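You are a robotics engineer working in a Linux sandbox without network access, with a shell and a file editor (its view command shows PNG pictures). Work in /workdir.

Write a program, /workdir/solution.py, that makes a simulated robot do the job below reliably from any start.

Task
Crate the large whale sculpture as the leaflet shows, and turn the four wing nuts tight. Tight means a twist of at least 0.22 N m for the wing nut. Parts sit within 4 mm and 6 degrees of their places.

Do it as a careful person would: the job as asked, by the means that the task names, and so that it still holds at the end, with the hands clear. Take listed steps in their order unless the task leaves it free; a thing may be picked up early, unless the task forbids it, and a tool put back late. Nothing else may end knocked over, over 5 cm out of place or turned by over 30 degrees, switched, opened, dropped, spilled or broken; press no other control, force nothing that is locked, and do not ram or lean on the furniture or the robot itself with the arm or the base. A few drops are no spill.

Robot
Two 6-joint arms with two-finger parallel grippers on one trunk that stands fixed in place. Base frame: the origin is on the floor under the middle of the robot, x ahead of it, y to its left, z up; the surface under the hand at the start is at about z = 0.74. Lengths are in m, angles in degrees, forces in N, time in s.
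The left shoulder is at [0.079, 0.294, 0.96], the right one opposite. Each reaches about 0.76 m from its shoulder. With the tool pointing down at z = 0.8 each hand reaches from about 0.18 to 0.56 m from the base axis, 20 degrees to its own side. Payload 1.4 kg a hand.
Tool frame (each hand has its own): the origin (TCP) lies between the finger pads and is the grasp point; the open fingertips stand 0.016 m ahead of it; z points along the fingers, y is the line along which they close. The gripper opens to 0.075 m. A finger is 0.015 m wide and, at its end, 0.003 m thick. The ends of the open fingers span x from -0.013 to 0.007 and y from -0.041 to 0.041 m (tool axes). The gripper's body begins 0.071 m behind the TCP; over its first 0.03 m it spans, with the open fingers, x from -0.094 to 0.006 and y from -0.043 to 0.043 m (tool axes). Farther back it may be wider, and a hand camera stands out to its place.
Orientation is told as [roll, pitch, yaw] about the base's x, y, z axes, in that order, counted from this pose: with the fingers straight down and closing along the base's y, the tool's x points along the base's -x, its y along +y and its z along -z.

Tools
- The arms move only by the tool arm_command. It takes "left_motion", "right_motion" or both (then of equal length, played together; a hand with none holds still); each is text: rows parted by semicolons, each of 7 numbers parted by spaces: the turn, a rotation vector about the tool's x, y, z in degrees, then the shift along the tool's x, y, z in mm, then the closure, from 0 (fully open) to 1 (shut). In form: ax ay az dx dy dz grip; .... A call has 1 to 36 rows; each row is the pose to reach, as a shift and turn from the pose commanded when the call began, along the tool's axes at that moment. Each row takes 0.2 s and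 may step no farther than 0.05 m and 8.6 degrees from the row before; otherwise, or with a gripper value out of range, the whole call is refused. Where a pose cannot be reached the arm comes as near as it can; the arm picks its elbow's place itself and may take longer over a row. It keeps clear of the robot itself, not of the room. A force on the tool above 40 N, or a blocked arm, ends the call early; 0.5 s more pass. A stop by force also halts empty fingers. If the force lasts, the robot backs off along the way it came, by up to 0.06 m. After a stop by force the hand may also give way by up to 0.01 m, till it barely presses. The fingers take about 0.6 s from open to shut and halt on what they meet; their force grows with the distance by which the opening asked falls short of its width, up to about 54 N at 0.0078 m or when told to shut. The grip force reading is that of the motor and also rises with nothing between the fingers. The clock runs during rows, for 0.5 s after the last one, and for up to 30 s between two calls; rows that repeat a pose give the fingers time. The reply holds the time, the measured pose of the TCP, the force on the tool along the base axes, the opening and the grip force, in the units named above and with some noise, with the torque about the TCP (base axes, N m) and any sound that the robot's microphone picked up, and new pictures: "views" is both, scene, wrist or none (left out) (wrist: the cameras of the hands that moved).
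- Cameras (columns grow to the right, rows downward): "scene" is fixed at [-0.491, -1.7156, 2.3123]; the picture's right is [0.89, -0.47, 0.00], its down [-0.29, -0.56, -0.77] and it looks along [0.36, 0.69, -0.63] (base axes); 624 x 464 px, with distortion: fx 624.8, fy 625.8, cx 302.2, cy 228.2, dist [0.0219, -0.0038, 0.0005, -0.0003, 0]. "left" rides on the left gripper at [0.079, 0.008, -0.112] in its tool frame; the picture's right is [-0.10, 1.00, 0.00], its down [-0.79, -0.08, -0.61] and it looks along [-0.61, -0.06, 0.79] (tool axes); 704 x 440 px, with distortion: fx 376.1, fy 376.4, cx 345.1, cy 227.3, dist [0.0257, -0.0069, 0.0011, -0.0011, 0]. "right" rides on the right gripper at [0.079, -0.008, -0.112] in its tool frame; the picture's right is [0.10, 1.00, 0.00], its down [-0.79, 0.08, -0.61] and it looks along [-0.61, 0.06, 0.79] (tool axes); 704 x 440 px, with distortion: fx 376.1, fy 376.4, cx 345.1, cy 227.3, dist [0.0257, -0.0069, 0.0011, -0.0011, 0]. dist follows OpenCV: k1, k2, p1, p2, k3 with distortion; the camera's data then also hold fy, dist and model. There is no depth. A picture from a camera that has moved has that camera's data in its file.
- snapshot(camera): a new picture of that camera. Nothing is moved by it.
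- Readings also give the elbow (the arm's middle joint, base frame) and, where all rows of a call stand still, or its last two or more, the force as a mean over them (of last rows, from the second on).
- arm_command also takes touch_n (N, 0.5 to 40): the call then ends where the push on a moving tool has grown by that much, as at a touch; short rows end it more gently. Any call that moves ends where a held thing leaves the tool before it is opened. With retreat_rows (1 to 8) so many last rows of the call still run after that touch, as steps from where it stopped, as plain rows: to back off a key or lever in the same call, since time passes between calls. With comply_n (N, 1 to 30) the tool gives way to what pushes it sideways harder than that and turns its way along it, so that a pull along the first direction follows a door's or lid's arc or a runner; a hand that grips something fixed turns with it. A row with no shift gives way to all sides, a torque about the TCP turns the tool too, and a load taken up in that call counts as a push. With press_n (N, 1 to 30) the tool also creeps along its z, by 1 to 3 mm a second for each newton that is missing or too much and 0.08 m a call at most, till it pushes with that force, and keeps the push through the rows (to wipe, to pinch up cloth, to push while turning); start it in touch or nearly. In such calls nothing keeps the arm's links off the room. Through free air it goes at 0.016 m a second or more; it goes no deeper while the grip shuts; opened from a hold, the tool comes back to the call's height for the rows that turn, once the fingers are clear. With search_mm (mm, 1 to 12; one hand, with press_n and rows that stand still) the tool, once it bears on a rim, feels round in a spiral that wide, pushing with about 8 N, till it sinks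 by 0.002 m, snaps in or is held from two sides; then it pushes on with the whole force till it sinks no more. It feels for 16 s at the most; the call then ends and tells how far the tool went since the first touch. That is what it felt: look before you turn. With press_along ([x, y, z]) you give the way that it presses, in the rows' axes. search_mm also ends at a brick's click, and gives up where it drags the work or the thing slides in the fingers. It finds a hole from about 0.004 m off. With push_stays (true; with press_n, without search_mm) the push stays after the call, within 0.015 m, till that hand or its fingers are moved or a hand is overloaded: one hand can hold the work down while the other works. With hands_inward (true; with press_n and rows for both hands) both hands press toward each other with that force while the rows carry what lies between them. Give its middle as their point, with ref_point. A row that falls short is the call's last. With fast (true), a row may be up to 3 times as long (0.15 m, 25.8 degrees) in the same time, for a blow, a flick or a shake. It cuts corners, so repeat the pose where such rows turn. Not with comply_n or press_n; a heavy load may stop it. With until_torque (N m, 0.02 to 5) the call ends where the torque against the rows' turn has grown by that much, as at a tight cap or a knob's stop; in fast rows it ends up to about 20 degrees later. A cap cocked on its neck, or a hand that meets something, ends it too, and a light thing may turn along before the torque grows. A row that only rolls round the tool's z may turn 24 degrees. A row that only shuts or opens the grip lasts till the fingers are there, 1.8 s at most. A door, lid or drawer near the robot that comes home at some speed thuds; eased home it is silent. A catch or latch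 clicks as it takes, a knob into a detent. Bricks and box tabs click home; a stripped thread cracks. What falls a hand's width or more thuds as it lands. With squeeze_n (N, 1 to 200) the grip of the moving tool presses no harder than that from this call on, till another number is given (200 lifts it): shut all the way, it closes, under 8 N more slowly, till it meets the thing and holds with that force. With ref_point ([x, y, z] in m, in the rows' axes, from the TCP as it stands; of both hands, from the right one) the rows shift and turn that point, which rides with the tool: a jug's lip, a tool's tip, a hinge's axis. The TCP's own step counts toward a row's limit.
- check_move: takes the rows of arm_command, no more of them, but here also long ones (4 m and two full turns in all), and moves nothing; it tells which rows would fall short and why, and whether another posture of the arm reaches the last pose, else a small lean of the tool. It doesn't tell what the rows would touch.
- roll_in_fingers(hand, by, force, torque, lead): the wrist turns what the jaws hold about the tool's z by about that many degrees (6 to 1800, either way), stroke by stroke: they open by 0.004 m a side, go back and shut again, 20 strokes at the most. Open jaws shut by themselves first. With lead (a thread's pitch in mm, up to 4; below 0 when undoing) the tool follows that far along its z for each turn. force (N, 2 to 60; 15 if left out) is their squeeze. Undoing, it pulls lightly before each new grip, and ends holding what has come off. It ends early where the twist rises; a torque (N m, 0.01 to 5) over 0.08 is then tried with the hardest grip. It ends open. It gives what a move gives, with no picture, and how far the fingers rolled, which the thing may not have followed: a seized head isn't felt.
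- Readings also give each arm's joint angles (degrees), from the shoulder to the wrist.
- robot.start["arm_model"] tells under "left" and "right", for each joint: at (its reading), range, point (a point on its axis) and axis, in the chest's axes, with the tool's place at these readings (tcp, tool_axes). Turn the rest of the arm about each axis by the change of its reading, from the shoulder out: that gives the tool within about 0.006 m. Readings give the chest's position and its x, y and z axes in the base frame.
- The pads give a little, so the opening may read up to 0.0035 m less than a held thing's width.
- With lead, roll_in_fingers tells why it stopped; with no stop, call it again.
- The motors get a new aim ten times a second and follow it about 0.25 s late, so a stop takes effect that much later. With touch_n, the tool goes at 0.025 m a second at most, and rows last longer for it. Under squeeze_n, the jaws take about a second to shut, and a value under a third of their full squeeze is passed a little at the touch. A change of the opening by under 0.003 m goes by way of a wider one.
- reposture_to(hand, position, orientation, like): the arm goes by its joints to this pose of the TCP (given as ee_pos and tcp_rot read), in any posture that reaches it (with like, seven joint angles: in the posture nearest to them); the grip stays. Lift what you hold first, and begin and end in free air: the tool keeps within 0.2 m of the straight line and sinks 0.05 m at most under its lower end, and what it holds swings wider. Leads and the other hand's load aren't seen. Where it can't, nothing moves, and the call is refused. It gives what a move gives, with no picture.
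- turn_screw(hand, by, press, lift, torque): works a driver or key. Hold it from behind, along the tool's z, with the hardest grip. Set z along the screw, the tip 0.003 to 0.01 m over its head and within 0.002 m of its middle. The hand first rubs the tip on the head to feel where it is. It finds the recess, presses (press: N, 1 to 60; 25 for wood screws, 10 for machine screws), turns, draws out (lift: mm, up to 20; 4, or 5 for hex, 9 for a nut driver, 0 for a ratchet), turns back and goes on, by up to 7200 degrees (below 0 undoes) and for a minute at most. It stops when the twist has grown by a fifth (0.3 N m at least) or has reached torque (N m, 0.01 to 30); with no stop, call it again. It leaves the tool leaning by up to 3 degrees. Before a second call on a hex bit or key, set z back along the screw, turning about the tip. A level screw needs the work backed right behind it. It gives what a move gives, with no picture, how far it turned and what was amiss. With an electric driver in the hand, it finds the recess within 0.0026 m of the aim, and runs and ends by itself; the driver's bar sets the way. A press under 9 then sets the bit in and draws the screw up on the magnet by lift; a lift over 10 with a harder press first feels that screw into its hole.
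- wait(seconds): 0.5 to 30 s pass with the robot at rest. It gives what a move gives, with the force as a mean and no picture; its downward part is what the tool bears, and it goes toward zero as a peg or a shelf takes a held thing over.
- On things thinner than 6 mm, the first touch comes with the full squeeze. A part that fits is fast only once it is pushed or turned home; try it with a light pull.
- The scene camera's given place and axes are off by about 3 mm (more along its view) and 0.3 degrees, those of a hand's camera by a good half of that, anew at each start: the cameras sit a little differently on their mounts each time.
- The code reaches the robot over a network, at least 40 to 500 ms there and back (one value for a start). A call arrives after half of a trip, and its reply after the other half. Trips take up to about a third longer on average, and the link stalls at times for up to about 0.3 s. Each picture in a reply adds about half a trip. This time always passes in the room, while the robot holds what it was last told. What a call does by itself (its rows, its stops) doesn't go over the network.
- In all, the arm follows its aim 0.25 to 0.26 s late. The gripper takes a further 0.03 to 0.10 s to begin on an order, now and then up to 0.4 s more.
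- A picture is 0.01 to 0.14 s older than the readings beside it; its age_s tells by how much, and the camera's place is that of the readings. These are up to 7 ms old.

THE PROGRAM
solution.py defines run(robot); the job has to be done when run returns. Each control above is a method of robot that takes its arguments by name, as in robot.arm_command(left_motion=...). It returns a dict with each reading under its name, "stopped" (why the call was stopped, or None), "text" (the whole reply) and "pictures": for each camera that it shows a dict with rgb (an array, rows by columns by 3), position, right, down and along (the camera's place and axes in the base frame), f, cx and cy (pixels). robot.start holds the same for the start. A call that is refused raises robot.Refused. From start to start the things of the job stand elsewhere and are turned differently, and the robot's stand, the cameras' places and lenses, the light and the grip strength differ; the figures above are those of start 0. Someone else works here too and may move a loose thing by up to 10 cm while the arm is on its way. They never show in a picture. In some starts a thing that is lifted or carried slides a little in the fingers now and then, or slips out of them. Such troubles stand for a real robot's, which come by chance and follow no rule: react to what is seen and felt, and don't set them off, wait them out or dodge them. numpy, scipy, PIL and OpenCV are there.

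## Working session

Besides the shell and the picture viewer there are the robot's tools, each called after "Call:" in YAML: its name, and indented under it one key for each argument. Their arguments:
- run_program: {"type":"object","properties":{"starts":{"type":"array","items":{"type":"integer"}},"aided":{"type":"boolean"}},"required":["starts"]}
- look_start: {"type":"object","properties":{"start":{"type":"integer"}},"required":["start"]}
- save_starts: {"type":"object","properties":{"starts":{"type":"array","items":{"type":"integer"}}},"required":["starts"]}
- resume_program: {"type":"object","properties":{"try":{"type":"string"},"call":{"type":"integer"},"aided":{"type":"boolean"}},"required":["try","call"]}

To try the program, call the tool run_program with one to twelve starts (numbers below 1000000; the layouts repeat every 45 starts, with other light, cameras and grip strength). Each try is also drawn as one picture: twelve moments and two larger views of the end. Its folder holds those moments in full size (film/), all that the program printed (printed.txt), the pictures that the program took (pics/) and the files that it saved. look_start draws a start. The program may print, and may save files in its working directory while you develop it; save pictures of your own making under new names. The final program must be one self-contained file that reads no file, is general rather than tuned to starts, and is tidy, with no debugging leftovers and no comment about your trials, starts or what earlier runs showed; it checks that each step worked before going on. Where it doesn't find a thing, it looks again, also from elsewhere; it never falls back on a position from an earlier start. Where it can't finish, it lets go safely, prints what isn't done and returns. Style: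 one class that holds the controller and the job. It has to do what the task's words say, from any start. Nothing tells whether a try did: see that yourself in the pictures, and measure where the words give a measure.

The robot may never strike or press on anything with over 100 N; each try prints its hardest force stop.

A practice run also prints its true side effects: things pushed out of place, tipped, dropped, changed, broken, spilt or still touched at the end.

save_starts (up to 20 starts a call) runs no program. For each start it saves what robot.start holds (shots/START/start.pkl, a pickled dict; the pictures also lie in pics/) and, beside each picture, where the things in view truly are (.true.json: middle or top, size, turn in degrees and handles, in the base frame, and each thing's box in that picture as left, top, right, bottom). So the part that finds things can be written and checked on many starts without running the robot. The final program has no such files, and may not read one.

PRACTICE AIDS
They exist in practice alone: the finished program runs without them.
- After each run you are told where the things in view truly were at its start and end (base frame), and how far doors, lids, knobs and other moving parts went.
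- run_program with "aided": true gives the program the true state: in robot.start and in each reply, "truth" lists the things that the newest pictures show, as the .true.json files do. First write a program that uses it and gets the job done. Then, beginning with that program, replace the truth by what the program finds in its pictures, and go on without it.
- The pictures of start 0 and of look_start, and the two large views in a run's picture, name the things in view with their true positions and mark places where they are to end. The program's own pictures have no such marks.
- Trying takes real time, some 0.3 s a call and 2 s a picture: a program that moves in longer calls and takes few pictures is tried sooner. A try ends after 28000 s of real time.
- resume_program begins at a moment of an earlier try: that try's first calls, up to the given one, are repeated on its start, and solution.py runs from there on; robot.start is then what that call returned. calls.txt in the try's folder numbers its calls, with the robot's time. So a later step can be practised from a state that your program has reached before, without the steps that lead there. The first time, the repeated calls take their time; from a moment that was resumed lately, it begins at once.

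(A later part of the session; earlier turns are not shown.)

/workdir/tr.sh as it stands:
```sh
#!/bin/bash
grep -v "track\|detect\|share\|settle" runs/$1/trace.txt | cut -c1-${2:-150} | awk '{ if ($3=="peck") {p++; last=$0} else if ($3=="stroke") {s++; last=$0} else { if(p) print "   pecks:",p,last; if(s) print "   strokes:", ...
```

```bash
cd /workdir && ./tr.sh 034_start46 170 | tail -75
```

```text
[67 144] MOVE whale (131.1 260.8 -26.5|0.2 -0.1 -168.6) r36/36:0.2 pinch [24.  0. 23.] to (0.0 0.0 15.0|0.0 0.0 -90.0)
[76 162] grip w 42.7
[82 177] search ['0.73/185', '0.73/185'] F [-0.  1.  1.] w 0.0
[82 177]   search whale False [-0.12 -0.12 -0.21  0.18  0.04  0.08]
[85 181] search ['0.69/179', '0.71/177'] F [-0.  0.  1.] w 0.0
[85 181]   search whale False [ 0.02 -0.06 -0.06 -0.08 -0.15  0.27]
[86 184] bottom [-1.6  0.7  1.6] [ 0.   0.3 -0. ] F [ 1. -0.  2.] w 42.6
[90 188] search ['0.69/261', '0.69/261'] F [0. 0. 1.] w 0.0
[90 188]   search whale True [ 0.84 -0.14 -1.82  0.19 -2.94  0.66]
[90 188] left [-0.5  0.5 -0.5] [ 0.2 -2.8  0.6] F [ 0.  0. -1.] w 51.4
[90 188] MOVE post (-130.6 -37.9 -25.4|0.1 0.2 169.4) l42/42:0.3 pinch [ 0.   0.  47.5] to (63.0 118.0 -4.8|0.0 0.0 180.0)
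[99 206] grip w 27.9
   pecks: 2 [109 227] peck [ 0.8 -0.3 -4.3] [ 0.8 -0.5 -4.3] F [-1.  0. -0.] w 27.9
[110 233] bottom [-1.  -0.7  0.2] [ 0.1 -0.2  0.3] F [-0. -1.  1.] w 27.9
[113 237] search ['0.80/90', '0.80/90'] F [ 2. -2. -0.] w 35.6
[113 237]   search post True [ 0.39  0.98 -0.29 -0.62  0.31 -0.05]
[113 237] left [-0.1  0.4 -0.3] [-0.6  0.1  0.2] F [ 2. -2. -0.] w 35.6
[113 237] MOVE post (-65.9 -186.7 -26.2|-0.2 -0.1 6.5) r12/12:0.5 pinch [ 0.  0. 65.] to (63.0 -118.0 -4.8|0.0 0.0 90.0)
[120 248] grip w 27.4
   pecks: 2 [133 268] peck [ 0.3  0.9 -5.1] [ 0.3  0.9 -5.1] F [1. 0. 1.] w 27.4
[134 274] bottom [-0.5  0.   0.1] [ 0.1 -0.1 -0.1] F [-0.  1.  2.] w 27.4
[138 279] search ['0.90/219', '0.90/219'] F [ 0. -1. -0.] w 0.0
[138 279]   search post True [ 0.39 -0.36  0.16 -0.29  0.22  0.73]
[138 279] left [-0.1 -0.3  0.1] [-0.2  0.1  0.6] F [-0. -0. -1.] w 35.6
[138 279] MOVE post (-125.6 -212.2 -26.7|0.1 0.0 162.9) r18/18:0.1 pinch [ 0.   0.  47.5] to (-63.0 -118.0 -4.8|0.0 0.0 0.0)
[146 292] grip w 27.3
   pecks: 2 [159 315] peck [-1.4  1.1 -5.9] [-1.4  1.1 -6. ] F [ 0. -1.  1.] w 27.3
[160 322] bottom [-0.2 -1.5  3.5] [-0.4  0.  -0. ] F [-1.  1.  4.] w 27.3
[164 326] search ['0.87/74', '0.87/74'] F [ 1. -1.  0.] w 0.0
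[164 326]   search post True [-1.87  1.2  -1.22  0.28 -0.01 -0.11]
[164 326] left [-0.  -0.1  0.1] [-0.1 -0.3 -0. ] F [ 0. -0. -1.] w 35.4
[164 326] MOVE post (-183.5 -79.9 -27.0|0.0 -0.1 -3.2) r6/6:0.4 pinch [ 0.  0. 65.] to (-63.0 118.0 -4.8|0.0 0.0 -90.0)
[171 342] grip w 27.1
   pecks: 3 [184 364] peck [  0.6  -0.6 -10.4] [  0.6  -0.5 -10.2] F [-1. -0. -0.] w 27.1
[185 370] bottom [-0.2  0.8  0.3] [-0.1  0.1 -0.4] F [-1. -0.  2.] w 27.1
[189 375] search ['0.82/136', '0.82/136'] F [-0. -0. -0.] w 0.0
[189 375]   search post True [-0.24 -1.01 -0.13 -0.1  -0.25  0.24]
[189 375] left [-0.5 -0.3  0.1] [-0.2 -0.2 -0.1] F [ 0. -0. -1.] w 35.4
[189 375] MOVE long slat (-97.6 203.4 -21.3|0.7 0.0 -1.7) r6/6:0.8 pinch [-25.   0.  30.] to (63.0 0.0 0.0|0.0 0.0 90.0)
[198 393] grip w 7.1
[205 415] felt [-5.4  0.7 -6.2] [ -5.4  -0.8 -10.9] F [-2. -1.  1.] w 7.5
[207 417] dip (1, 1) [-4.7  1.3 -0.5] [ -5.2   0.2 -15.7] F [-3. -0.  2.] w 7.5
[213 431] felt [ -0.1   2.2 -15.3] [ -0.1   2.  -17.1] F [-2. -1. -1.] w 7.5
[215 433] dip (-1, 1) [ -1.5   1.7 -13.2] [ -1.5   0.9 -17.3] F [-2. -1. -1.] w 7.5
[216 437] bottom [ 0.3 -0.4 -0.4] [-0.1 -0.1 -0.1] F [-1. -1.  0.] w 7.5
[220 442] search ['0.89/133', '0.89/133'] F [-1.  0. -0.] w 0.0
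[220 442]   search long slat True [-0.11  0.21  0.39  0.47  0.02 -0.02]
[220 442] left [-0.  -0.2 -0.2] [ 0.4 -0.1  0.1] F [ 0.  0. -1.] w 16.2
[220 442] MOVE long slat (-96.6 236.4 -20.9|0.7 0.0 -1.7) r12/12:0.8 pinch [25.  0. 30.] to (-63.0 0.0 0.0|0.0 0.0 90.0)
[228 457] grip w 7.3
[231 467] SHORT ['left hand out of reach, approached as far as the arm can: row 32 (row 32: the arm would meet the other arm; short by 0.009 m and 0.0 degrees)']
[231 467] TROUBLE RuntimeError('the left arm was stopped on its way: it fell short') post_helper
[236 479] down [-0.1  0.3 -1.6] [ 0.3  0.1 -0.3] F [-1. -1.  1.] w 7.3
[239 482] MOVE long slat (-95.5 270.7 -20.6|0.6 -0.0 -1.8) r12/12:0.8 pinch [25.  0. 30.] to (-63.0 0.0 0.0|0.0 0.0 90.0)
[240 488] SHORT ['right hand out of reach, approached as far as the arm can: row 22 (row 22: the arm would meet the other arm; short by 0.007 m and 0.0 degrees)']
[240 488] TROUBLE RuntimeError('the right arm was stopped on its way: it fell short') pick
[240 488] MOVE long slat (-95.5 270.7 -20.6|0.6 -0.0 -1.8) r12/12:0.8 pinch [25.  0. 30.] to (-63.0 0.0 0.0|0.0 0.0 90.0)
[241 489] SHORT ['right hand out of reach, approached as far as the arm can: row 1 (row 1: the arm would meet the other arm; short by 0.016 m and 1.0 degrees)']
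[241 489] TROUBLE RuntimeError('the right arm was stopped on its way: it fell short') pick
[241 489] MOVE long slat (-95.5 270.7 -20.6|0.6 -0.0 -1.8) r12/12:0.8 pinch [25.  0. 30.] to (-63.0 0.0 0.0|0.0 0.0 90.0)
[242 490] SHORT ['right hand out of reach, approached as far as the arm can: row 1 (row 1: the arm would meet the other arm; short by 0.018 m and 1.0 degrees)']
[242 490] TROUBLE RuntimeError('the right arm was stopped on its way: it fell short') pick
[242 490] MOVE long slat (-95.5 270.7 -20.6|0.6 -0.0 -1.8) r12/12:0.8 pinch [25.  0. 30.] to (-63.0 0.0 0.0|0.0 0.0 90.0)
[243 492] SHORT ['right hand out of reach, approached as far as the arm can: row 1 (row 1: the arm would meet the other arm; short by 0.017 m and 1.0 degrees)']
[243 492] TROUBLE RuntimeError('the right arm was stopped on its way: it fell short') pick
[243 492] MOVE long slat (-95.5 270.7 -20.6|0.6 -0.0 -1.8) r12/12:0.8 pinch [25.  0. 30.] to (-63.0 0.0 0.0|0.0 0.0 90.0)
[244 493] SHORT ['right hand out of reach, approached as far as the arm can: row 1 (row 1: the arm would meet the other arm; short by 0.017 m and 1.0 degrees)']
[244 493] TROUBLE RuntimeError('the right arm was stopped on its way: it fell short') pick
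[244 493] MOVE long slat (-95.5 270.7 -20.6|0.6 -0.0 -1.8) r12/12:0.8 pinch [25.  0. 30.] to (-63.0 0.0 0.0|0.0 0.0 90.0)
[245 494] SHORT ['right hand out of reach, approached as far as the arm can: row 1 (row 1: the arm would meet the other arm; short by 0.017 m and 1.0 degrees)']
[245 494] TROUBLE RuntimeError('the right arm was stopped on its way: it fell short') pick
[245 494] MOVE long slat (-95.5 270.7 -20.6|0.6 -0.0 -1.8) r12/12:0.8 pinch [25.  0. 30.] to (-63.0 0.0 0.0|0.0 0.0 90.0)
[246 495] SHORT ['right hand out of reach, approached as far as the arm can: row 1 (row 1: the arm would meet the other arm; short by 0.016 m and 1.0 degrees)']
[246 495] TROUBLE RuntimeError('the right arm was stopped on its way: it fell short') pick
[247 499] end cpu 54 wall 605
```

View /workdir/runs/034_start56/film.png

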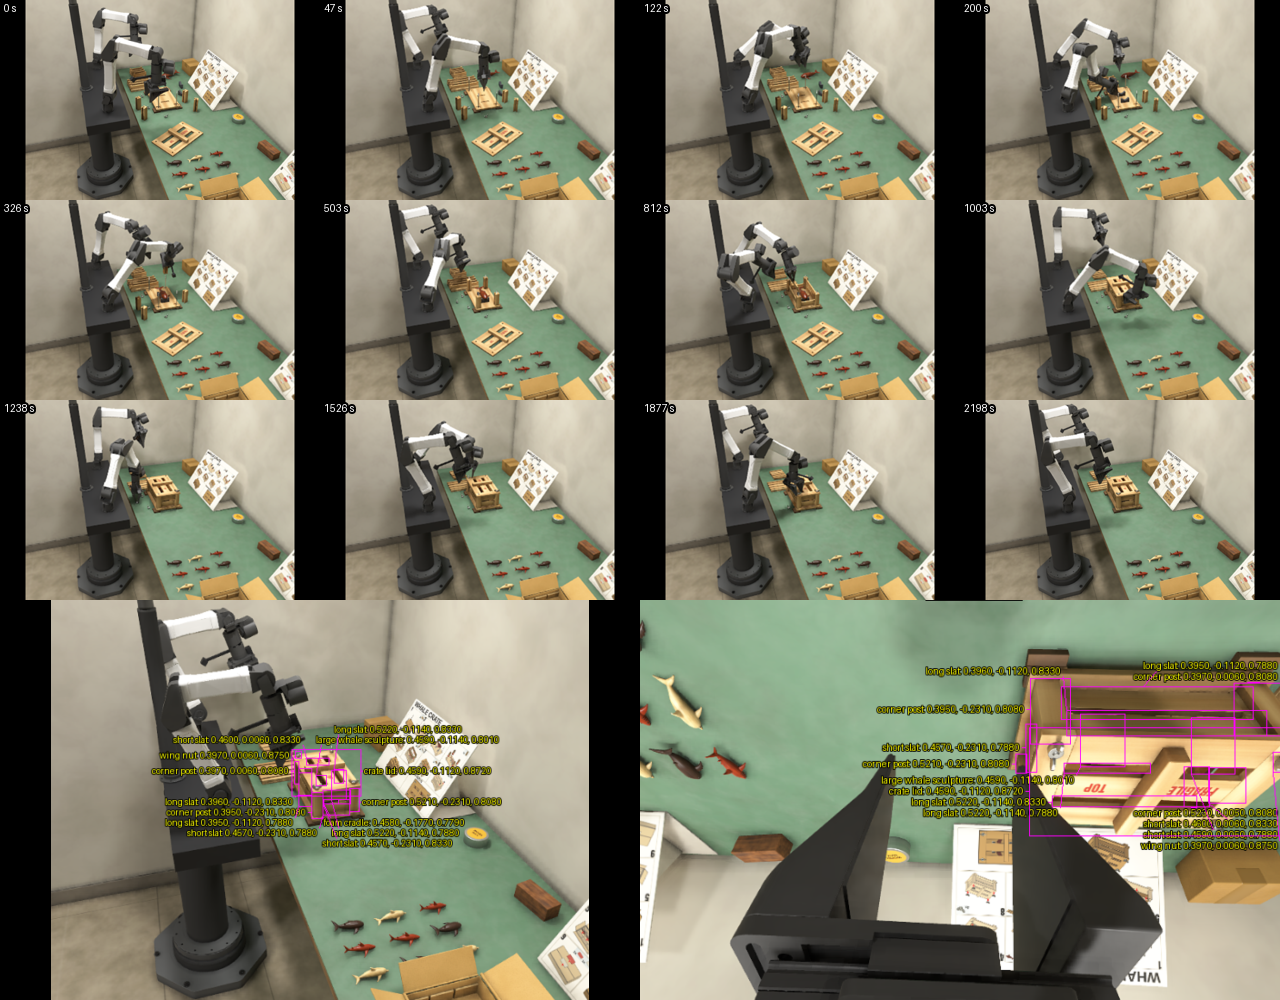

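```bash
cd /workdir && grep -h "SHORT\|STOPPED\|SOUND" runs/0[2-3]*/trace.txt | sed 's/^\[[0-9 ]*\] //; s/[0-9.]\+/N/g' | sort | uniq -c | sort -rn | head -20; for s in 45 47 48 49 50 52 54 56 59 60 66; do echo == $s; grep "TROUBLE\|SHORT\|STOPPED\|SOUND" runs/034_start$s/trace.txt | cut -c1-170 | head -12; done; cat show.py | head -40
```

```text
     85 STOPPED arm_command stopped in row N (right hand): the torque grew by the amount asked; the commanded pose is now the measured one
     11 STOPPED arm_command stopped in row N (left hand): the torque grew by the amount asked; the commanded pose is now the measured one
      7 SHORT ['right hand out of reach, approached as far as the arm can: row N (row N: the arm would meet the other arm; short by N m and N degrees)']
      7 SHORT ["right hand out of reach, approached as far as the arm can: row N (row N: the arm would meet the robot's body; short by N m and N degrees)"]
      1 STOPPED arm_command stopped in row N (right hand): the arm was blocked (arm near the robot's body); the commanded pose is now the measured one
      1 SHORT ['left hand out of reach, approached as far as the arm can: row N (row N: the arm would meet the other arm; short by N m and N degrees)']
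      1 SHORT ["left hand out of reach, approached as far as the arm can: row N (row N: the arm can't take that pose from this posture; short by N m and N degrees)"]
== 45
[213 622] TROUBLE RuntimeError('something near the post has moved') carry
[242 681] TROUBLE LookupError('no hand can bring a post to its place') advance
== 47
[485 1039] TROUBLE RuntimeError('there is no clear way for the left arm') travel
[567 1199] STOPPED arm_command stopped in row 17 (right hand): the torque grew by the amount asked; the commanded pose is now the measured one
[596 1283] STOPPED arm_command stopped in row 5 (right hand): the torque grew by the amount asked; the commanded pose is now the measured one
[634 1354] STOPPED arm_command stopped in row 23 (right hand): the torque grew by the amount asked; the commanded pose is now the measured one
[707 1475] STOPPED arm_command stopped in row 19 (right hand): the torque grew by the amount asked; the commanded pose is now the measured one
[728 1542] STOPPED arm_command stopped in row 4 (right hand): the torque grew by the amount asked; the commanded pose is now the measured one
[787 1611] STOPPED arm_command stopped in row 3 (right hand): the torque grew by the amount asked; the commanded pose is now the measured one
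[874 1713] STOPPED arm_command stopped in row 3 (right hand): the torque grew by the amount asked; the commanded pose is now the measured one
[934 1783] STOPPED arm_command stopped in row 2 (right hand): the torque grew by the amount asked; the commanded pose is now the measured one
[969 1857] STOPPED arm_command stopped in row 9 (right hand): the torque grew by the amount asked; the commanded pose is now the measured one
[996 1889] STOPPED arm_command stopped in row 6 (right hand): the torque grew by the amount asked; the commanded pose is now the measured one
[1029 1929] STOPPED arm_command stopped in row 6 (right hand): the torque grew by the amount asked; the commanded pose is now the measured one
== 48
[276 593] TROUBLE RuntimeError('there is no clear way for the left arm') travel
[372 818] TROUBLE RuntimeError('the long slat does not go into its place') put_in
[548 1195] STOPPED arm_command stopped in row 8 (right hand): the torque grew by the amount asked; the commanded pose is now the measured one
[580 1236] STOPPED arm_command stopped in row 4 (right hand): the torque grew by the amount asked; the commanded pose is now the measured one
[614 1280] STOPPED arm_command stopped in row 6 (right hand): the torque grew by the amount asked; the commanded pose is now the measured one
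[648 1333] STOPPED arm_command stopped in row 9 (right hand): the torque grew by the amount asked; the commanded pose is now the measured one
[676 1370] STOPPED arm_command stopped in row 6 (right hand): the torque grew by the amount asked; the commanded pose is now the measured one
[707 1412] STOPPED arm_command stopped in row 16 (right hand): the torque grew by the amount asked; the commanded pose is now the measured one
[723 1442] STOPPED arm_command stopped in row 3 (right hand): the torque grew by the amount asked; the commanded pose is now the measured one
[847 1635] STOPPED arm_command stopped in row 21 (right hand): the torque grew by the amount asked; the commanded pose is now the measured one
[862 1686] STOPPED arm_command stopped in row 6 (right hand): the torque grew by the amount asked; the commanded pose is now the measured one
[899 1761] TROUBLE RuntimeError('a nut is not yet down and tight') advance
== 49
[330 745] TROUBLE LookupError('a long slat cannot be found') advance
== 50
[494 1101] STOPPED arm_command stopped in row 6 (right hand): the torque grew by the amount asked; the commanded pose is now the measured one
[526 1145] STOPPED arm_command stopped in row 23 (right hand): the torque grew by the amount asked; the commanded pose is now the measured one
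[536 1181] STOPPED arm_command stopped in row 20 (right hand): the torque grew by the amount asked; the commanded pose is now the measured one
[547 1205] STOPPED arm_command stopped in row 4 (right hand): the torque grew by the amount asked; the commanded pose is now the measured one
[662 1416] STOPPED arm_command stopped in row 6 (right hand): the torque grew by the amount asked; the commanded pose is now the measured one
[695 1458] STOPPED arm_command stopped in row 5 (right hand): the torque grew by the amount asked; the commanded pose is now the measured one
[729 1502] STOPPED arm_command stopped in row 5 (right hand): the torque grew by the amount asked; the commanded pose is now the measured one
[765 1554] STOPPED arm_command stopped in row 5 (right hand): the torque grew by the amount asked; the commanded pose is now the measured one
[801 1619] STOPPED arm_command stopped in row 18 (right hand): the torque grew by the amount asked; the commanded pose is now the measured one
[810 1635] SHORT ["right hand out of reach, approached as far as the arm can: row 1 (row 1: the arm would meet the robot's body; short by 0.017 m and 2.0 degrees)"]
[811 1636] TROUBLE RuntimeError('the hand met something on its way to the nut') carry
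[819 1656] SHORT ["right hand out of reach, approached as far as the arm can: row 2 (row 2: the arm would meet the robot's body; short by 0.004 m and 0.0 degrees)"]
== 52
[475 911] TROUBLE LookupError('a nut cannot be found') advance
== 54
[216 432] TROUBLE RuntimeError('there is no clear way for the right arm') travel
[216 432] TROUBLE RuntimeError('there is no clear way for the right arm') travel
[216 432] TROUBLE RuntimeError('there is no clear way for the right arm') travel
[216 432] TROUBLE RuntimeError('there is no clear way for the right arm') travel
[216 432] TROUBLE RuntimeError('there is no clear way for the right arm') travel
[216 432] TROUBLE RuntimeError('there is no clear way for the right arm') travel
[216 432] TROUBLE RuntimeError('there is no clear way for the right arm') travel
[216 432] TROUBLE RuntimeError('there is no clear way for the right arm') travel
== 56
[467 1055] STOPPED arm_command stopped in row 11 (right hand): the torque grew by the amount asked; the commanded pose is now the measured one
[498 1123] STOPPED arm_command stopped in row 20 (right hand): the torque grew by the amount asked; the commanded pose is now the measured one
[521 1207] STOPPED arm_command stopped in row 20 (right hand): the torque grew by the amount asked; the commanded pose is now the measured one
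[578 1356] STOPPED arm_command stopped in row 7 (left hand): the torque grew by the amount asked; the commanded pose is now the measured one
[607 1396] STOPPED arm_command stopped in row 6 (left hand): the torque grew by the amount asked; the commanded pose is now the measured one
[640 1441] STOPPED arm_command stopped in row 6 (left hand): the torque grew by the amount asked; the commanded pose is now the measured one
[672 1484] STOPPED arm_command stopped in row 4 (left hand): the torque grew by the amount asked; the commanded pose is now the measured one
[707 1546] STOPPED arm_command stopped in row 21 (left hand): the torque grew by the amount asked; the commanded pose is now the measured one
[780 1664] STOPPED arm_command stopped in row 3 (right hand): the torque grew by the amount asked; the commanded pose is now the measured one
[817 1724] STOPPED arm_command stopped in row 19 (right hand): the torque grew by the amount asked; the commanded pose is now the measured one
[829 1742] STOPPED arm_command stopped in row 6 (right hand): the torque grew by the amount asked; the commanded pose is now the measured one
[863 1794] STOPPED arm_command stopped in row 4 (right hand): the torque grew by the amount asked; the commanded pose is now the measured one
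== 59
[444 880] STOPPED arm_command stopped in row 6 (right hand): the torque grew by the amount asked; the commanded pose is now the measured one
[480 939] STOPPED arm_command stopped in row 10 (right hand): the torque grew by the amount asked; the commanded pose is now the measured one
[504 967] STOPPED arm_command stopped in row 4 (right hand): the torque grew by the amount asked; the commanded pose is now the measured one
[541 1018] STOPPED arm_command stopped in row 4 (right hand): the torque grew by the amount asked; the commanded pose is now the measured one
[618 1176] STOPPED arm_command stopped in row 21 (right hand): the torque grew by the amount asked; the commanded pose is now the measured one
[632 1209] STOPPED arm_command stopped in row 7 (right hand): the torque grew by the amount asked; the commanded pose is now the measured one
[674 1304] STOPPED arm_command stopped in row 10 (right hand): the torque grew by the amount asked; the commanded pose is now the measured one
[752 1414] TROUBLE RuntimeError('the nut is not in the fingers') pick
[795 1513] TROUBLE LookupError('a nut cannot be found') advance
== 60
[297 668] TROUBLE RuntimeError('the long slat does not go into its place') put_in
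[618 1387] STOPPED arm_command stopped in row 4 (right hand): the torque grew by the amount asked; the commanded pose is now the measured one
[652 1429] STOPPED arm_command stopped in row 4 (right hand): the torque grew by the amount asked; the commanded pose is now the measured one
[687 1472] STOPPED arm_command stopped in row 5 (right hand): the torque grew by the amount asked; the commanded pose is now the measured one
[719 1513] STOPPED arm_command stopped in row 4 (right hand): the torque grew by the amount asked; the commanded pose is now the measured one
[753 1555] STOPPED arm_command stopped in row 6 (right hand): the torque grew by the amount asked; the commanded pose is now the measured one
[785 1595] STOPPED arm_command stopped in row 6 (right hand): the torque grew by the amount asked; the commanded pose is now the measured one
[819 1648] STOPPED arm_command stopped in row 16 (right hand): the torque grew by the amount asked; the commanded pose is now the measured one
[834 1668] STOPPED arm_command stopped in row 5 (right hand): the torque grew by the amount asked; the commanded pose is now the measured one
[868 1713] STOPPED arm_command stopped in row 16 (right hand): the torque grew by the amount asked; the commanded pose is now the measured one
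[987 1927] STOPPED arm_command stopped in row 6 (right hand): the torque grew by the amount asked; the commanded pose is now the measured one
[1024 1995] STOPPED arm_command stopped in row 23 (right hand): the torque grew by the amount asked; the commanded pose is now the measured one
== 66
[148 349] TROUBLE RuntimeError('something near the post has moved') carry
[479 1047] STOPPED arm_command stopped in row 17 (left hand): the torque grew by the amount asked; the commanded pose is now the measured one
[510 1137] STOPPED arm_command stopped in row 5 (left hand): the torque grew by the amount asked; the commanded pose is now the measured one
[542 1180] STOPPED arm_command stopped in row 14 (left hand): the torque grew by the amount asked; the commanded pose is now the measured one
[668 1365] STOPPED arm_command stopped in row 23 (right hand): the torque grew by the amount asked; the commanded pose is now the measured one
[677 1394] STOPPED arm_command stopped in row 4 (right hand): the torque grew by the amount asked; the commanded pose is now the measured one
[712 1437] STOPPED arm_command stopped in row 5 (right hand): the torque grew by the amount asked; the commanded pose is now the measured one
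[746 1479] STOPPED arm_command stopped in row 5 (right hand): the torque grew by the amount asked; the commanded pose is now the measured one
[784 1543] STOPPED arm_command stopped in row 6 (right hand): the torque grew by the amount asked; the commanded pose is now the measured one
[922 1711] STOPPED arm_command stopped in row 3 (right hand): the torque grew by the amount asked; the commanded pose is now the measured one
[1014 1959] TROUBLE RuntimeError('the nut is not where it was') carry
[1022 1977] TROUBLE RuntimeError('the nut is not where it was') carry
from dev import *
import harness as H
class Run:
    def __init__(s,name,kit=None):
        s.dir='/workdir/runs/'+name; s.kit=kit or make_kit(); s.log,s.shots=H.loads(open(s.dir+'/log.pkl','rb').read(),s.kit)
    def view(s,sh):
        if isinstance(sh,int): sh=[x for x in s.shots if x['n']==sh][0]
        N=[e[0] for e in s.log if 'views' in e[2]]; F=sorted(glob.glob(s.dir+'/pics/*.png'),key=lambda f:int(f.split('/')[-1].split('_')[0]))[-len(N):]
        f=F[N.index(sh['n'])][:-4]; assert f.endswith(sh['arm'])
        p=json.load(open(f+'.json')); p=p.get('camera',p)
        p['rgb']=cv2.imread(f+'.png')[...,::-1]; p.setdefault('f',p.get('fx'))
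        v=make_view(p); v.T=sh['T']; v.free=cv2.imdecode(sh['free'],0); v.sh=sh; v.rgb=p['rgb']; v.items=[(pt.shape,T) for pt,T in sh['things']]; v.arm=Record(mat=None)
        return v
    def state(s,name='end'):
        f=sorted(glob.glob(s.dir+'/ck_%s_*.pkl'%name))[-1] if not name.endswith('.pkl') else s.dir+'/'+name
        J=Crater.__new__(Crater); vars(J).update(H.loads(open(f,'rb').read(),s.kit)); J.kit=s.kit; J.room=room_shape(); J.stand=stand_shape(); J.ghosts=[]
        for arm in J.arms: arm.balls=hand_balls(arm.side)
        return J
fmt=H.fmt
if __name__=='__main__':
    # show.py run n1,n2,.. [cols] [scale] [crop x0,y0,x1,y1] [raw]
    R=Run(sys.argv[1]); a=sys.argv[2]
    ns=[x['n'] for x in R.shots if int(a.split('-')[0])<=x['n']<=int(a.split('-')[1])] if '-' in a else [int(x) for x in a.split(',')]
    cols=int(sys.argv[3]) if len(sys.argv)>3 else 3; sc=float(sys.argv[4]) if len(sys.argv)>4 else 0.7
    crop=[int(x) for x in sys.argv[5].split(',')] if len(sys.argv)>5 and ',' in sys.argv[5] else None
    ims=[]
    for n in ns:
        v=R.view(n); ims.append(draw(v,[] if 'raw' in sys.argv else v.items,max(sc,1),crop,rgb=v.rgb,mask='mask' in sys.argv))
    sheet(ims,'/workdir/tmp/a.png',cols,min(sc,1),ns)
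```

```bash
cd /workdir && awk -F'[][ ]' '$2>=440 && $2<=545' runs/034_start56/trace.txt | grep -v "track\|settle" | cut -c1-120 | awk '{ if ($3=="twist") {t=t" "$4} else { if(t) print "    twists",t; t=""; print } }' | head -120
```

```text
[440 997] search ['0.85/617', '0.85/617'] F [ 1. -0.  1.] w 0.1
[440 997]   search lid True [ 0.84  0.46  0.86  0.05 -0.08  0.07]
[440 997] left [1.2 0.  1.2] [-0.  -0.2  0.4] F [ 0. -0. -1.] w 28.4
[440 997] MOVE nut (-38.7 -205.7 -26.3|-0.1 0.0 29.0) r12/12:2.2 pinch [ 0.  0. 13.] to (63.0 -118.0 106.9|0.0 0.0 0.0)
[447 1012] grip w 34.8
[452 1024] peck [ 0.6  0.9 14.7] [ 0.6  0.8 14.7] F [ 1. -0.  1.] w 34.8
[456 1031] peck [-0.3  0.2 -6.7] [-0.3  0.2 -6.7] F [-0.  1.  4.] w 34.8
[457 1034] bottom [ 0.1 -0.5 -1.1] [ 0.5 -0.2  0.1] F [-4. -1. -2.] w 34.8
[462 1042] search ['0.95/81', '0.95/81'] F [-0. -0. -1.] w 42.7
[462 1042]   search nut True [ 0.56 -0.71 -1.07  0.38 -0.15  0.47]
[462 1042] left [ 0.1  0.1 -0.4] [ 0.6 -0.4  0.7] F [-0. -0. -1.] w 42.7
[462 1042] STROKE right (62.9 -118.1 106.5|0.6 -0.4 -179.3) 165 tilt 5
[467 1055] STOPPED arm_command stopped in row 11 (right hand): the torque grew by the amount asked; the commanded pose i
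[467 1055] stroke 106.5 -0.01 True [-2.6  0.1 -2.4] [-0.1 -0.8  0.6] F [2. 0. 3.] w 14.1
    twists  0.03 0.04 0.02 0.03 0.05 0.04 0.07 0.04 0.06 0.02 0.07 0.07 0.05 0.08 0.06 -0.01 0.04 0.06 0.04 0.01 0.10 0.08
[491 1092] stroke 106.1 -0.02 False [ 2.5 -0.3  5.5] [ 0.1  0.9 -0.9] F [ 6. -0.  1.] w 14.3
[493 1102] stroke 105.6 0.07 False [ 1.6 -0.1  2.5] [ 0.1  0.5 -1. ] F [ 5. -0.  3.] w 14.1
[496 1113] stroke 105.4 0.05 False [-1.  -0.2  2.8] [-0.1  0.1 -0.6] F [ 0. -0. -0.] w 14.0
[498 1123] STOPPED arm_command stopped in row 20 (right hand): the torque grew by the amount asked; the commanded pose i
[498 1123] stroke 104.9 -0.04 True [ 0.  -0.3  1.4] [ 0.  -0.1 -0.8] F [-2. -0. -0.] w 13.8
    twists  0.08 0.05 0.07 0.07 0.10 0.04 0.05
[507 1141] stroke 104.5 0.08 False [ 0.4 -0.2  0. ] [ 0.1 -0.1 -0.7] F [-2. -1.  1.] w 13.8
[509 1151] stroke 104.0 0.06 False [ 0.8 -0.4  1.1] [ 0.2  0.  -1.1] F [ 3. -0.  2.] w 13.7
[512 1164] stroke 103.9 0.09 False [-1.1 -0.2  1.9] [-0.2 -0.2  0.1] F [-1.  0.  0.] w 13.7
[514 1175] stroke 103.5 0.07 False [-0.4  0.6  0.2] [-0.1 -0.4 -0.3] F [ 6. -0.  1.] w 13.3
[516 1185] stroke 103.0 0.04 False [-0.1  0.2  0.6] [ 0.  -0.1 -0.6] F [ 6. -0.  0.] w 13.6
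[518 1196] stroke 102.5 0.05 False [0.5 0.3 1. ] [-0.2 -0.2 -0.5] F [6. 1. 1.] w 13.8
[521 1207] STOPPED arm_command stopped in row 20 (right hand): the torque grew by the amount asked; the commanded pose i
[521 1207] stroke 102.1 -0.10 True [-0.4 -1.3  1.6] [-0.2 -0.3 -2.1] F [-5.  0. -1.] w 13.9
    twists  0.28 0.38 0.39 0.51 0.52 0.60
[533 1223] tight [  62.8 -118.   101.4] F [-4. -1. -1.] w 51.8
[533 1223] MOVE nut (-179.1 15.1 -27.0|0.1 0.0 83.4) r0/0:1.4 pinch [0. 0. 6.] to (-63.0 118.0 106.9|0.0 0.0 0.0)
[540 1238] grip w 14.6
[545 1250] peck [-1.5 -1.  14. ] [-1.5 -1.  14. ] F [-1. -1. -0.] w 14.6
```

```bash
cd /workdir && ./tr.sh 034_start49 170 | tail -32; echo; ./tr.sh 034_start54 170 | tail -24 | head -12
```

```text
[218 451] grip w 27.1
   pecks: 2 [231 477] peck [ 0.5 -1.4 -5.3] [ 0.5 -1.7 -5.1] F [-1.  1. -0.] w 27.3
[232 484] bottom [-0.1  0.6  0.4] [0.1 0.4 0.2] F [ 1. -0.  0.] w 27.3
[236 489] search ['0.88/225', '0.88/225'] F [-3.  0. -1.] w 0.0
[236 489]   search post True [ 0.27  0.03  0.46 -0.14 -0.32  0.5 ]
[236 489] left [0.  0.4 0.4] [-0.   0.1  0.7] F [ 2. -1. -0.] w 35.4
[236 489] MOVE long slat (-54.2 290.4 -20.9|-0.0 0.3 178.1) l24/24:1.8 pinch [25.  0. 30.] to (-63.0 0.0 0.0|0.0 0.0 90.0)
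[244 504] grip w 6.9
[251 526] felt [  1.2   0.4 -20.7] [  1.2  -0.4 -18.9] F [-1.  1. -0.] w 6.9
[253 528] dip (1, 1) [  0.3   0.4 -20.9] [  0.3  -1.  -18.5] F [-2.  1. -1.] w 6.9
[254 533] bottom [ 0.2 -1.3  0.6] [-0.2  0.1  0.4] F [-0. -1.  3.] w 6.8
[258 539] search ['0.91/137', '0.91/137'] F [ 1. -0.  0.] w 0.0
[258 539]   search long slat True [ 0.97  1.76 -0.85 -0.03 -0.13 -0.24]
[258 539] left [ 0.1  0.3 -0.3] [-0.3  0.1 -0. ] F [ 1. -1. -1.] w 15.9
[258 539] MOVE long slat (-58.1 189.4 -21.0|-0.1 0.3 177.8) r54/54v78L:8.0 pinch [ 0.  0. 30.] to (63.0 0.0 0.0|0.0 0.0 90.0)
[266 561] grip w 6.9
[273 585] felt [-2.6 -1.  -3.3] [-2.6 -2.7 -6.5] F [-4. -0.  2.] w 6.9
[274 586] dip (1, 1) [-1.6 -0.4 -0.2] [ -1.9  -1.1 -10.9] F [-4. -0.  3.] w 6.9
[278 599] felt [  0.1  -1.1 -11. ] [  0.1  -1.7 -11.3] F [-4. -0.  0.] w 6.9
[279 600] dip (-1, 1) [  0.9  -0.7 -11.7] [  0.9  -0.5 -11.4] F [-4. -0.  0.] w 6.9
[280 602] bottom [-0.9  0.6  0.3] [0.4 0.2 0.1] F [-1. -0.  0.] w 6.9
[283 606] search ['0.84/27', '0.86/52'] F [-0.  1. -1.] w 16.0
[283 606]   search long slat True [  0.99  -5.49 -33.92  -5.73  -0.78   0.05]
[283 606] left [-0.   0.1 44.3] [ 0.2 -0.6  0.2] F [-0.  1. -1.] w 16.0
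[287 618] search ['0.20/189', '0.34/198'] F [-1.  1.  0.] w 0.0
[287 618]   search long slat False [0. 0. 0. 0. 0. 0.]
[287 618] left [ 0.6 -0.  44.3] [ 0.2 -0.5  0.2] F [ 1. -1.  0.] w 16.0
[291 628] search ['0.46/191', '0.46/191'] F [-2. -2. -0.] w 0.0
[291 628]   search long slat False [0. 0. 0. 0. 0. 0.]
[291 628] left [ 0.2 -0.1 44.3] [ 0.2 -0.5  0.1] F [-2. -2. -0.] w 0.0
[330 745] TROUBLE LookupError('a long slat cannot be found') advance
[331 767] end cpu 123 wall 864

[190 381] MOVE post (116.4 -102.2 -25.9|0.1 -0.2 78.5) r6/6:0.7 pinch [ 0.  0. 65.] to (-63.0 -118.0 -4.8|0.0 0.0 0.0)
[198 395] grip w 27.4
   pecks: 2 [210 416] peck [-1.1 -0.7 -7.4] [-1.1 -0.6 -7.6] F [0. 0. 1.] w 27.4
[211 422] bottom [ 0.1 -0.6  0.4] [ 0.  -0.1 -0.5] F [-1. -0.  2.] w 27.4
[215 426] search ['0.89/205', '0.89/205'] F [-0.  1. -0.] w 0.0
[215 426]   search post True [-0.65  0.48 -0.6  -0.01  0.09  0.43]
[215 426] left [-0.6  0.  -0.2] [ 0.1 -0.1 -0.1] F [-0. -0. -1.] w 35.4
[215 426] MOVE long slat (-57.9 192.6 -21.5|-0.3 -0.2 8.9) r12/12:1.4 pinch [ 0.  0. 30.] to (63.0 0.0 0.0|0.0 0.0 90.0)
[216 432] TROUBLE RuntimeError('there is no clear way for the right arm') travel
[216 432] MOVE long slat (-57.9 192.6 -21.5|-0.3 -0.2 8.9) r12/12:1.4 pinch [ 0.  0. 30.] to (63.0 0.0 0.0|0.0 0.0 90.0)
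[216 432] TROUBLE RuntimeError('there is no clear way for the right arm') travel
[216 432] MOVE long slat (-57.9 192.6 -21.5|-0.3 -0.2 8.9) r12/12:1.4 pinch [ 0.  0. 30.] to (63.0 0.0 0.0|0.0 0.0 90.0)
```

```bash
cd /workdir && for s in 45 46 47 48 49 50 52 54 56 59 60 66; do echo "== $s"; awk '/detect nut/{f=1;print;next} /^      \(/{if(f)print;next} {f=0}' runs/034_start$s/trace.txt | cut -c1-110 | head -14; done
```

```text
== 45
[28 69] detect nut 4.9s 
      (181.6 199.9 -25.8|-0.2 0.0 112.4) share 0.83 merit 21 lead 21 
      (-122.5 -85.6 -26.2|0.0 -0.1 112.6) share 0.86 merit 13 lead 13
[34 108] detect nut 4.5s
[44 147] detect nut 5.9s 
      (136.2 -286.0 -26.9|-0.1 0.0 75.0) share 0.86 merit 53 lead 53
[53 182] detect nut 6.6s
[63 223] detect nut 8.2s
[75 276] detect nut 9.9s
== 46
[26 53] detect nut 3.3s 
      (-127.0 143.4 -25.9|-0.1 -0.1 162.0) share 0.89 merit 39 lead 39 
      (-126.7 -299.9 -25.6|-0.0 -0.1 62.3) share 0.91 merit 31 lead 31 
      (153.2 163.0 -25.6|-0.1 -0.0 146.2) share 0.86 merit 30 lead 30 
      (-129.3 -119.3 -25.5|-0.1 0.1 23.1) share 0.86 merit 20 lead 20
== 47
[27 55] detect nut 1.3s 
      (-71.2 -220.3 -26.2|-0.1 0.1 10.3) share 0.90 merit 45 lead 45 
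      (-151.3 -124.9 -25.9|0.0 0.0 38.7) share 0.86 merit 39 lead 39 
      (159.4 -107.6 -26.8|-0.1 0.2 13.9) share 0.88 merit 34 lead 34 
      (-164.6 47.6 -26.2|-0.0 0.1 1.7) share 0.91 merit 29 lead 29
== 48
[25 54] detect nut 4.8s 
      (-140.5 98.6 -26.0|-0.0 -0.1 155.5) share 0.91 merit 52 lead 52 
      (-140.5 142.3 -26.1|-0.0 -0.1 164.0) share 0.89 merit 38 lead 38 
      (-176.8 -129.8 -26.2|-0.0 0.1 75.3) share 0.92 merit 33 lead 33 
      (-201.5 53.1 -26.2|0.1 -0.1 112.1) share 0.79 merit 32 lead 32
== 49
[28 63] detect nut 1.6s 
      (83.0 -185.3 -25.9|-0.1 -0.0 106.9) share 0.90 merit 57 lead 57 
      (-140.2 93.4 -26.0|-0.0 -0.0 100.6) share 0.92 merit 41 lead 41 
      (206.8 -2.5 -25.9|-0.0 0.0 121.9) share 0.91 merit 32 lead 32 
      (-137.6 -76.6 -26.1|-0.0 -0.0 90.6) share 0.88 merit 28 lead 28
== 50
[26 58] detect nut 4.1s 
      (-176.7 67.3 -26.0|0.1 0.0 38.7) share 0.92 merit 64 lead 64 
      (-187.9 122.3 -25.8|-0.0 -0.0 113.2) share 0.91 merit 47 lead 47 
      (-153.2 -87.9 -26.0|0.0 -0.1 162.1) share 0.90 merit 45 lead 45
[35 105] detect nut 3.1s
[45 132] detect nut 4.2s 
      (-209.6 -1.8 -26.7|0.1 0.1 85.1) share 0.80 merit 47 lead 47
[816 1648] detect nut 0.2s 
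      (-188.2 121.2 -25.5|0.0 -0.0 113.7) share 0.92 merit 18 lead 18
[816 1648] detect nut 0.0s
[825 1666] detect nut 0.3s 
      (-188.3 121.2 -25.6|0.1 -0.0 113.5) share 0.95 merit 38 lead 38
[825 1666] detect nut 0.0s
[834 1685] detect nut 0.2s 
== 52
[26 55] detect nut 1.5s 
      (-151.0 106.0 -26.0|0.0 0.1 54.2) share 0.90 merit 28 lead 28 
      (-95.8 -192.0 -26.0|-0.1 -0.0 116.5) share 0.91 merit 27 lead 27 
      (-158.4 -182.2 -26.2|0.0 0.0 9.1) share 0.86 merit 26 lead 26 
      (-142.0 18.8 -26.3|0.0 0.1 46.1) share 0.89 merit 25 lead 25
[435 832] detect nut 0.0s
[435 832] detect nut 0.0s
[444 846] detect nut 0.8s
[444 846] detect nut 0.0s
[452 863] detect nut 1.9s
[452 863] detect nut 0.0s
[464 887] detect nut 2.6s
[464 887] detect nut 0.1s
[475 911] detect nut 3.2s
== 54
[28 56] detect nut 4.7s 
      (136.3 183.3 -25.9|-0.0 -0.0 -0.2) share 0.89 merit 43 lead 43 
      (197.1 -117.8 -25.5|-0.1 -0.0 164.1) share 0.85 merit 24 lead 24 
      (-176.3 78.1 -25.7|-0.0 0.0 99.6) share 0.86 merit 23 lead 23
[37 99] detect nut 2.7s 
      (-119.8 -57.4 -26.7|-0.1 0.0 30.6) share 0.91 merit 51 lead 51
== 56
[28 68] detect nut 3.6s 
      (-124.3 82.5 -26.0|-0.0 -0.0 98.6) share 0.93 merit 67 lead 67 
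      (-120.5 -74.4 -26.2|-0.0 -0.0 99.9) share 0.90 merit 47 lead 47 
      (-38.7 -205.7 -26.3|-0.1 0.0 29.0) share 0.87 merit 45 lead 45
[37 108] detect nut 1.3s 
      (-179.1 15.1 -27.0|0.1 0.0 83.4) share 0.92 merit 66 lead 66
== 59
[29 65] detect nut 4.0s 
      (-3.1 -189.8 -26.4|-0.1 0.0 79.0) share 0.90 merit 58 lead 58 
      (-117.9 -75.0 -26.0|0.0 0.0 -3.1) share 0.88 merit 55 lead 55 
      (-194.4 63.7 -26.0|-0.0 -0.0 173.2) share 0.84 merit 41 lead 41 
      (-92.2 -183.2 -26.0|-0.0 0.0 48.7) share 0.90 merit 38 lead 38
[756 1424] detect nut 0.3s
[756 1424] detect nut 0.7s
[766 1439] detect nut 1.7s
[766 1439] detect nut 1.2s
[775 1462] detect nut 2.4s
[775 1462] detect nut 1.8s
[785 1485] detect nut 3.3s
[785 1485] detect nut 2.2s
[795 1513] detect nut 4.6s
== 60
[26 61] detect nut 2.9s 
      (-171.0 117.1 -25.9|-0.0 -0.0 87.8) share 0.92 merit 45 lead 45 
      (-132.6 73.1 -26.0|-0.0 -0.0 102.9) share 0.88 merit 29 lead 29 
      (-136.2 -163.8 -26.0|-0.1 -0.0 137.9) share 0.88 merit 28 lead 28
[33 91] detect nut 2.0s
[44 118] detect nut 2.7s
[54 152] detect nut 3.0s
[59 168] detect nut 3.2s
[63 177] detect nut 3.4s
[578 1297] detect nut 0.0s
[578 1297] detect nut 0.0s
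[587 1314] detect nut 0.1s
[587 1314] detect nut 0.0s
[596 1336] detect nut 1.4s 
== 66
[28 63] detect nut 4.1s 
      (-115.7 -247.0 -26.1|0.0 -0.1 102.6) share 0.88 merit 49 lead 49 
      (-110.9 47.6 -26.0|-0.0 -0.0 81.4) share 0.87 merit 32 lead 32 
      (-174.9 -135.9 -27.2|-0.1 0.1 63.8) share 0.83 merit 32 lead 32 
      (85.9 176.9 -26.0|-0.1 -0.0 119.6) share 0.85 merit 32 lead 32
[1018 1968] detect nut 0.7s 
      (-110.1 47.3 -26.0|-0.0 0.1 81.0) share 0.84 merit 13 lead 13
[1018 1968] detect nut 0.0s
[1026 1985] detect nut 0.2s 
      (-110.1 47.2 -26.2|-0.1 0.1 81.1) share 0.87 merit 14 lead 14
[1026 1985] detect nut 0.0s
[1034 2002] detect nut 0.2s 
      (-110.2 47.4 -26.2|-0.1 0.1 81.2) share 0.85 merit 13 lead 13
[1034 2002] detect nut 0.0s
```

```bash
cd /workdir && grep -n "nut" runs/034_start52/trace.txt | sed -n 2,30p | cut -c1-140; grep "nut" runs/034_start66/trace.txt | grep -A12 "MOVE nut (-110" | head -30 | cut -c1-140; cat zoom.py | head -30
```

```text
299:[221 431]   track left nut NO share 0.88 seen 8 sur 0 [0. 0. 0. 0. 0. 0.]
421:[288 565]   track left nut ok share 0.95 seen 13 sur 0 [-0.   -1.7   0.06 -0.    0.01 -0.33]
603:[401 772] MOVE nut (-149.5 104.8 -25.9|0.0 0.1 53.8) l18/18:1.9 pinch [0. 0. 6.] to (63.0 118.0 106.9|0.0 0.0 0.0)
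606:[404 782]   track left nut ok share 0.97 seen 78 sur 1 [ 0.12  0.9   0.2  -0.04 -0.1   0.18]
612:[410 788]   track left nut ok share 0.85 seen 65 sur 10 [ 3.44  0.11 -0.88  0.03 -1.04  0.77]
616:[412 793]   track left nut ok share 0.89 seen 65 sur 0 [ 0.22  0.04 -0.36 -0.04 -0.49 -0.29]
621:[414 795]   track left nut ok share 0.86 seen 65 sur 0 [ 0.02  0.    0.04  0.01 -0.06 -0.03]
625:[416 799]   track left nut ok share 0.87 seen 65 sur 1 [ 0.05  0.01  0.33 -0.18  0.06 -0.13]
630:[418 803]   track left nut ok share 0.83 seen 65 sur 0 [-0.05 -0.02 -0.1   0.05 -0.03  0.02]
637:[423 809]   search nut False [0. 0. 0. 0. 0. 0.]
643:[426 816]   search nut False [0. 0. 0. 0. 0. 0.]
648:[430 825]   search nut False [0. 0. 0. 0. 0. 0.]
652:[435 832] detect nut 0.0s
653:[435 832] detect nut 0.0s
658:[444 846] detect nut 0.8s
659:[444 846] detect nut 0.0s
664:[452 863] detect nut 1.9s
665:[452 863] detect nut 0.0s
669:[464 887] detect nut 2.6s
670:[464 887] detect nut 0.1s
676:[475 911] detect nut 3.2s
677:[475 911] detect nut 0.1s
678:[475 911] TROUBLE LookupError('a nut cannot be found') advance
[1008 1942] MOVE nut (-110.9 46.3 -26.0|-0.0 -0.0 81.0) r6/6:2.3 pinch [ 0.  0. 13.] to (-63.0 -118.0 106.9|0.0 0.0 0.0)
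[1012 1956]   track right nut ok share 0.87 seen 55 sur 1 [ 0.86  0.14 -0.07  0.01 -0.01  0.47]
[1014 1959] TROUBLE RuntimeError('the nut is not where it was') carry
[1018 1968] detect nut 0.7s 
[1018 1968] detect nut 0.0s
[1018 1968] MOVE nut (-110.1 47.3 -26.0|-0.0 0.1 81.0) r6/6:2.3 pinch [ 0.  0. 13.] to (-63.0 -118.0 106.9|0.0 0.0 0.0)
[1020 1973]   track right nut ok share 0.89 seen 42 sur 0 [-0.08  0.72 -0.06 -0.03  0.01 -0.48]
[1022 1977] TROUBLE RuntimeError('the nut is not where it was') carry
[1026 1985] detect nut 0.2s 
[1026 1985] detect nut 0.0s
[1026 1985] MOVE nut (-110.1 47.2 -26.2|-0.1 0.1 81.1) r6/6:2.3 pinch [ 0.  0. 13.] to (-63.0 -118.0 106.9|0.0 0.0 0.0)
[1028 1990]   track right nut ok share 0.88 seen 41 sur 0 [ 0.19  0.72  0.01 -0.    0.    0.36]
[1030 1994] TROUBLE RuntimeError('the nut is not where it was') carry
[1034 2002] detect nut 0.2s 
[1034 2002] detect nut 0.0s
[1034 2002] MOVE nut (-110.2 47.4 -26.2|-0.1 0.1 81.2) r6/6:2.3 pinch [ 0.  0. 13.] to (-63.0 -118.0 106.9|0.0 0.0 0.0)
[1036 2007]   track right nut ok share 0.88 seen 43 sur 0 [ 0.14  0.66 -0.05 -0.01  0.01 -0.22]
[1038 2012] TROUBLE RuntimeError('the nut is not where it was') carry
[1042 2020] detect nut 0.2s 
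[1042 2020] detect nut 0.0s
[1042 2020] MOVE nut (-110.2 47.4 -26.5|-0.1 0.1 81.4) r6/6:2.4 pinch [ 0.  0. 13.] to (-63.0 -118.0 106.9|0.0 0.0 0.0)
[1044 2025]   track right nut ok share 0.88 seen 39 sur 0 [ 0.11  0.75 -0.   -0.03 -0.    0.19]
[1046 2028] TROUBLE RuntimeError('the nut is not where it was') carry
[1050 2036] detect nut 0.2s 
[1050 2036] detect nut 0.0s
[1050 2036] MOVE nut (-110.1 47.3 -26.4|-0.0 0.1 81.2) r6/6:2.4 pinch [ 0.  0. 13.] to (-63.0 -118.0 106.9|0.0 0.0 0.0)
[1052 2041]   track right nut ok share 0.87 seen 40 sur 0 [ 0.29  0.55  0.02 -0.04  0.01  0.35]
[1054 2044] TROUBLE RuntimeError('the nut is not where it was') carry
[1058 2052] detect nut 0.3s 
[1058 2052] detect nut 0.0s
# zoom.py part run:n run:n ... [raw] [size=..]  crops round the held / named part
from show import *
part=sys.argv[1]; ims=[]; names=[]; runs={}
opt=dict(a.split('=') for a in sys.argv[2:] if '=' in a); S=int(opt.get('size',320)); cols=int(opt.get('cols',4))
for a in sys.argv[2:]:
    if ':' not in a: continue
    r,ns=a.split(':'); r=r if '_' in r else sorted(glob.glob('/workdir/runs/*_start'+r+'/log.pkl'))[-1].split('/')[-2]
    R=runs.setdefault(r,None) or Run(r); runs[r]=R
    for n in ns.split(','):
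        v=R.view(int(n)); C=[(p,T) for p,T in v.sh['things'] if p.name.startswith(part)]
        tools=[e[4] for e in R.log if e[0]==int(n)][0]
        mid=lambda c:apply(c[1],c[0].shape.middle)
        p,T=min(C,key=lambda c:min(norm(mid(c)-t[:3,3]) for t in tools))
        uv=project(v,apply(T,np.vstack(p.shape.corners))); c=(uv.min(0)+uv.max(0))/2; h=max((uv.max(0)-uv.min(0)).max()*float(opt.get('pad',0.7)),30)
        A=np.array([[S/2/h,0,S/2-c[0]*S/2/h],[0,S/2/h,S/2-c[1]*S/2/h]])
        im=cv2.warpAffine(np.ascontiguousarray(v.rgb[...,::-1]),A,(S,S),flags=cv2.INTER_CUBIC)
        if 'gain' in opt: im=(255*(im/255.)**0.6).astype(np.uint8)
        if 'both' in sys.argv: ims.append(im.copy()); names.append(r[-2:]+':'+n)
        if 'raw' not in sys.argv:
            for sh,P in v.items:
                pts,_=visible_edges(v,sh,P,[o for o in v.items if o[1] is not P])
                for q in project(v,apply(P,pts))@A[:,:2].T+A[:,2] if len(pts) else []: cv2.circle(im,tuple((q*16).astype(int)),14,(0,255,0) if P is T else (255,0,255),-1,cv2.LINE_AA,4)
        ims.append(im); names.append(r[-2:]+':'+n)
sheet(ims,'/workdir/tmp/a.png',cols,1,names)
```

```bash
cd /workdir && sed -n 603,650p runs/034_start52/trace.txt | grep -v "track.*base\|track.*post\|track.*lid" | cut -c1-140; python show.py 034_start52 410-430 3 0.6
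```

```text
[401 772] MOVE nut (-149.5 104.8 -25.9|0.0 0.1 53.8) l18/18:1.9 pinch [0. 0. 6.] to (63.0 118.0 106.9|0.0 0.0 0.0)
[404 782]   track left nut ok share 0.97 seen 78 sur 1 [ 0.12  0.9   0.2  -0.04 -0.1   0.18]
[404 782] settle 1.14 in 0
[407 786] settle 2.41 in 2
[408 787] grip w 14.6
[410 788]   track left nut ok share 0.85 seen 65 sur 10 [ 3.44  0.11 -0.88  0.03 -1.04  0.77]
[412 793]   track left nut ok share 0.89 seen 65 sur 0 [ 0.22  0.04 -0.36 -0.04 -0.49 -0.29]
[412 793] peck [-1.1  3.  11.5] [-1.1  3.  11.6] F [-3.  2. -1.] w 14.6
[414 795]   track left nut ok share 0.86 seen 65 sur 0 [ 0.02  0.    0.04  0.01 -0.06 -0.03]
[416 799]   track left nut ok share 0.87 seen 65 sur 1 [ 0.05  0.01  0.33 -0.18  0.06 -0.13]
[416 799] peck [ 0.  -2.2 -1.5] [ 0.  -2.2 -1.5] F [-0.  0.  2.] w 14.6
[418 803]   track left nut ok share 0.83 seen 65 sur 0 [-0.05 -0.02 -0.1   0.05 -0.03  0.02]
[418 803] peck [ 2.1 -1.2 -2.1] [ 2.1 -1.3 -2.1] F [-0. -0.  4.] w 14.6
[419 805] bottom [ 2.5 -2.   2.9] [-0.5 -0.5  0.3] F [-1.  2.  2.] w 14.6
[423 809] search ['0.19/77', '0.19/77'] F [-0.  0. -1.] w 23.7
[423 809]   search nut False [0. 0. 0. 0. 0. 0.]
[423 809] left [ 4.9 -2.   2.6] [-0.9 -0.4  0.4] F [-0.  0. -1.] w 23.7
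[426 816] search ['0.27/71', '0.27/71'] F [ 1. -0.  0.] w 0.1
[426 816]   search nut False [0. 0. 0. 0. 0. 0.]
[426 816] left [ 4.9 -2.   2.6] [-0.9 -0.4  0.4] F [ 1. -0.  0.] w 0.1
[430 825] search ['0.29/53', '0.29/53'] F [-3. -2. -1.] w 0.0
[430 825]   search nut False [0. 0. 0. 0. 0. 0.]
[430 825] left [ 4.9 -2.   2.6] [-0.9 -0.4  0.4] F [ 1. -0.  1.] w 0.1
```

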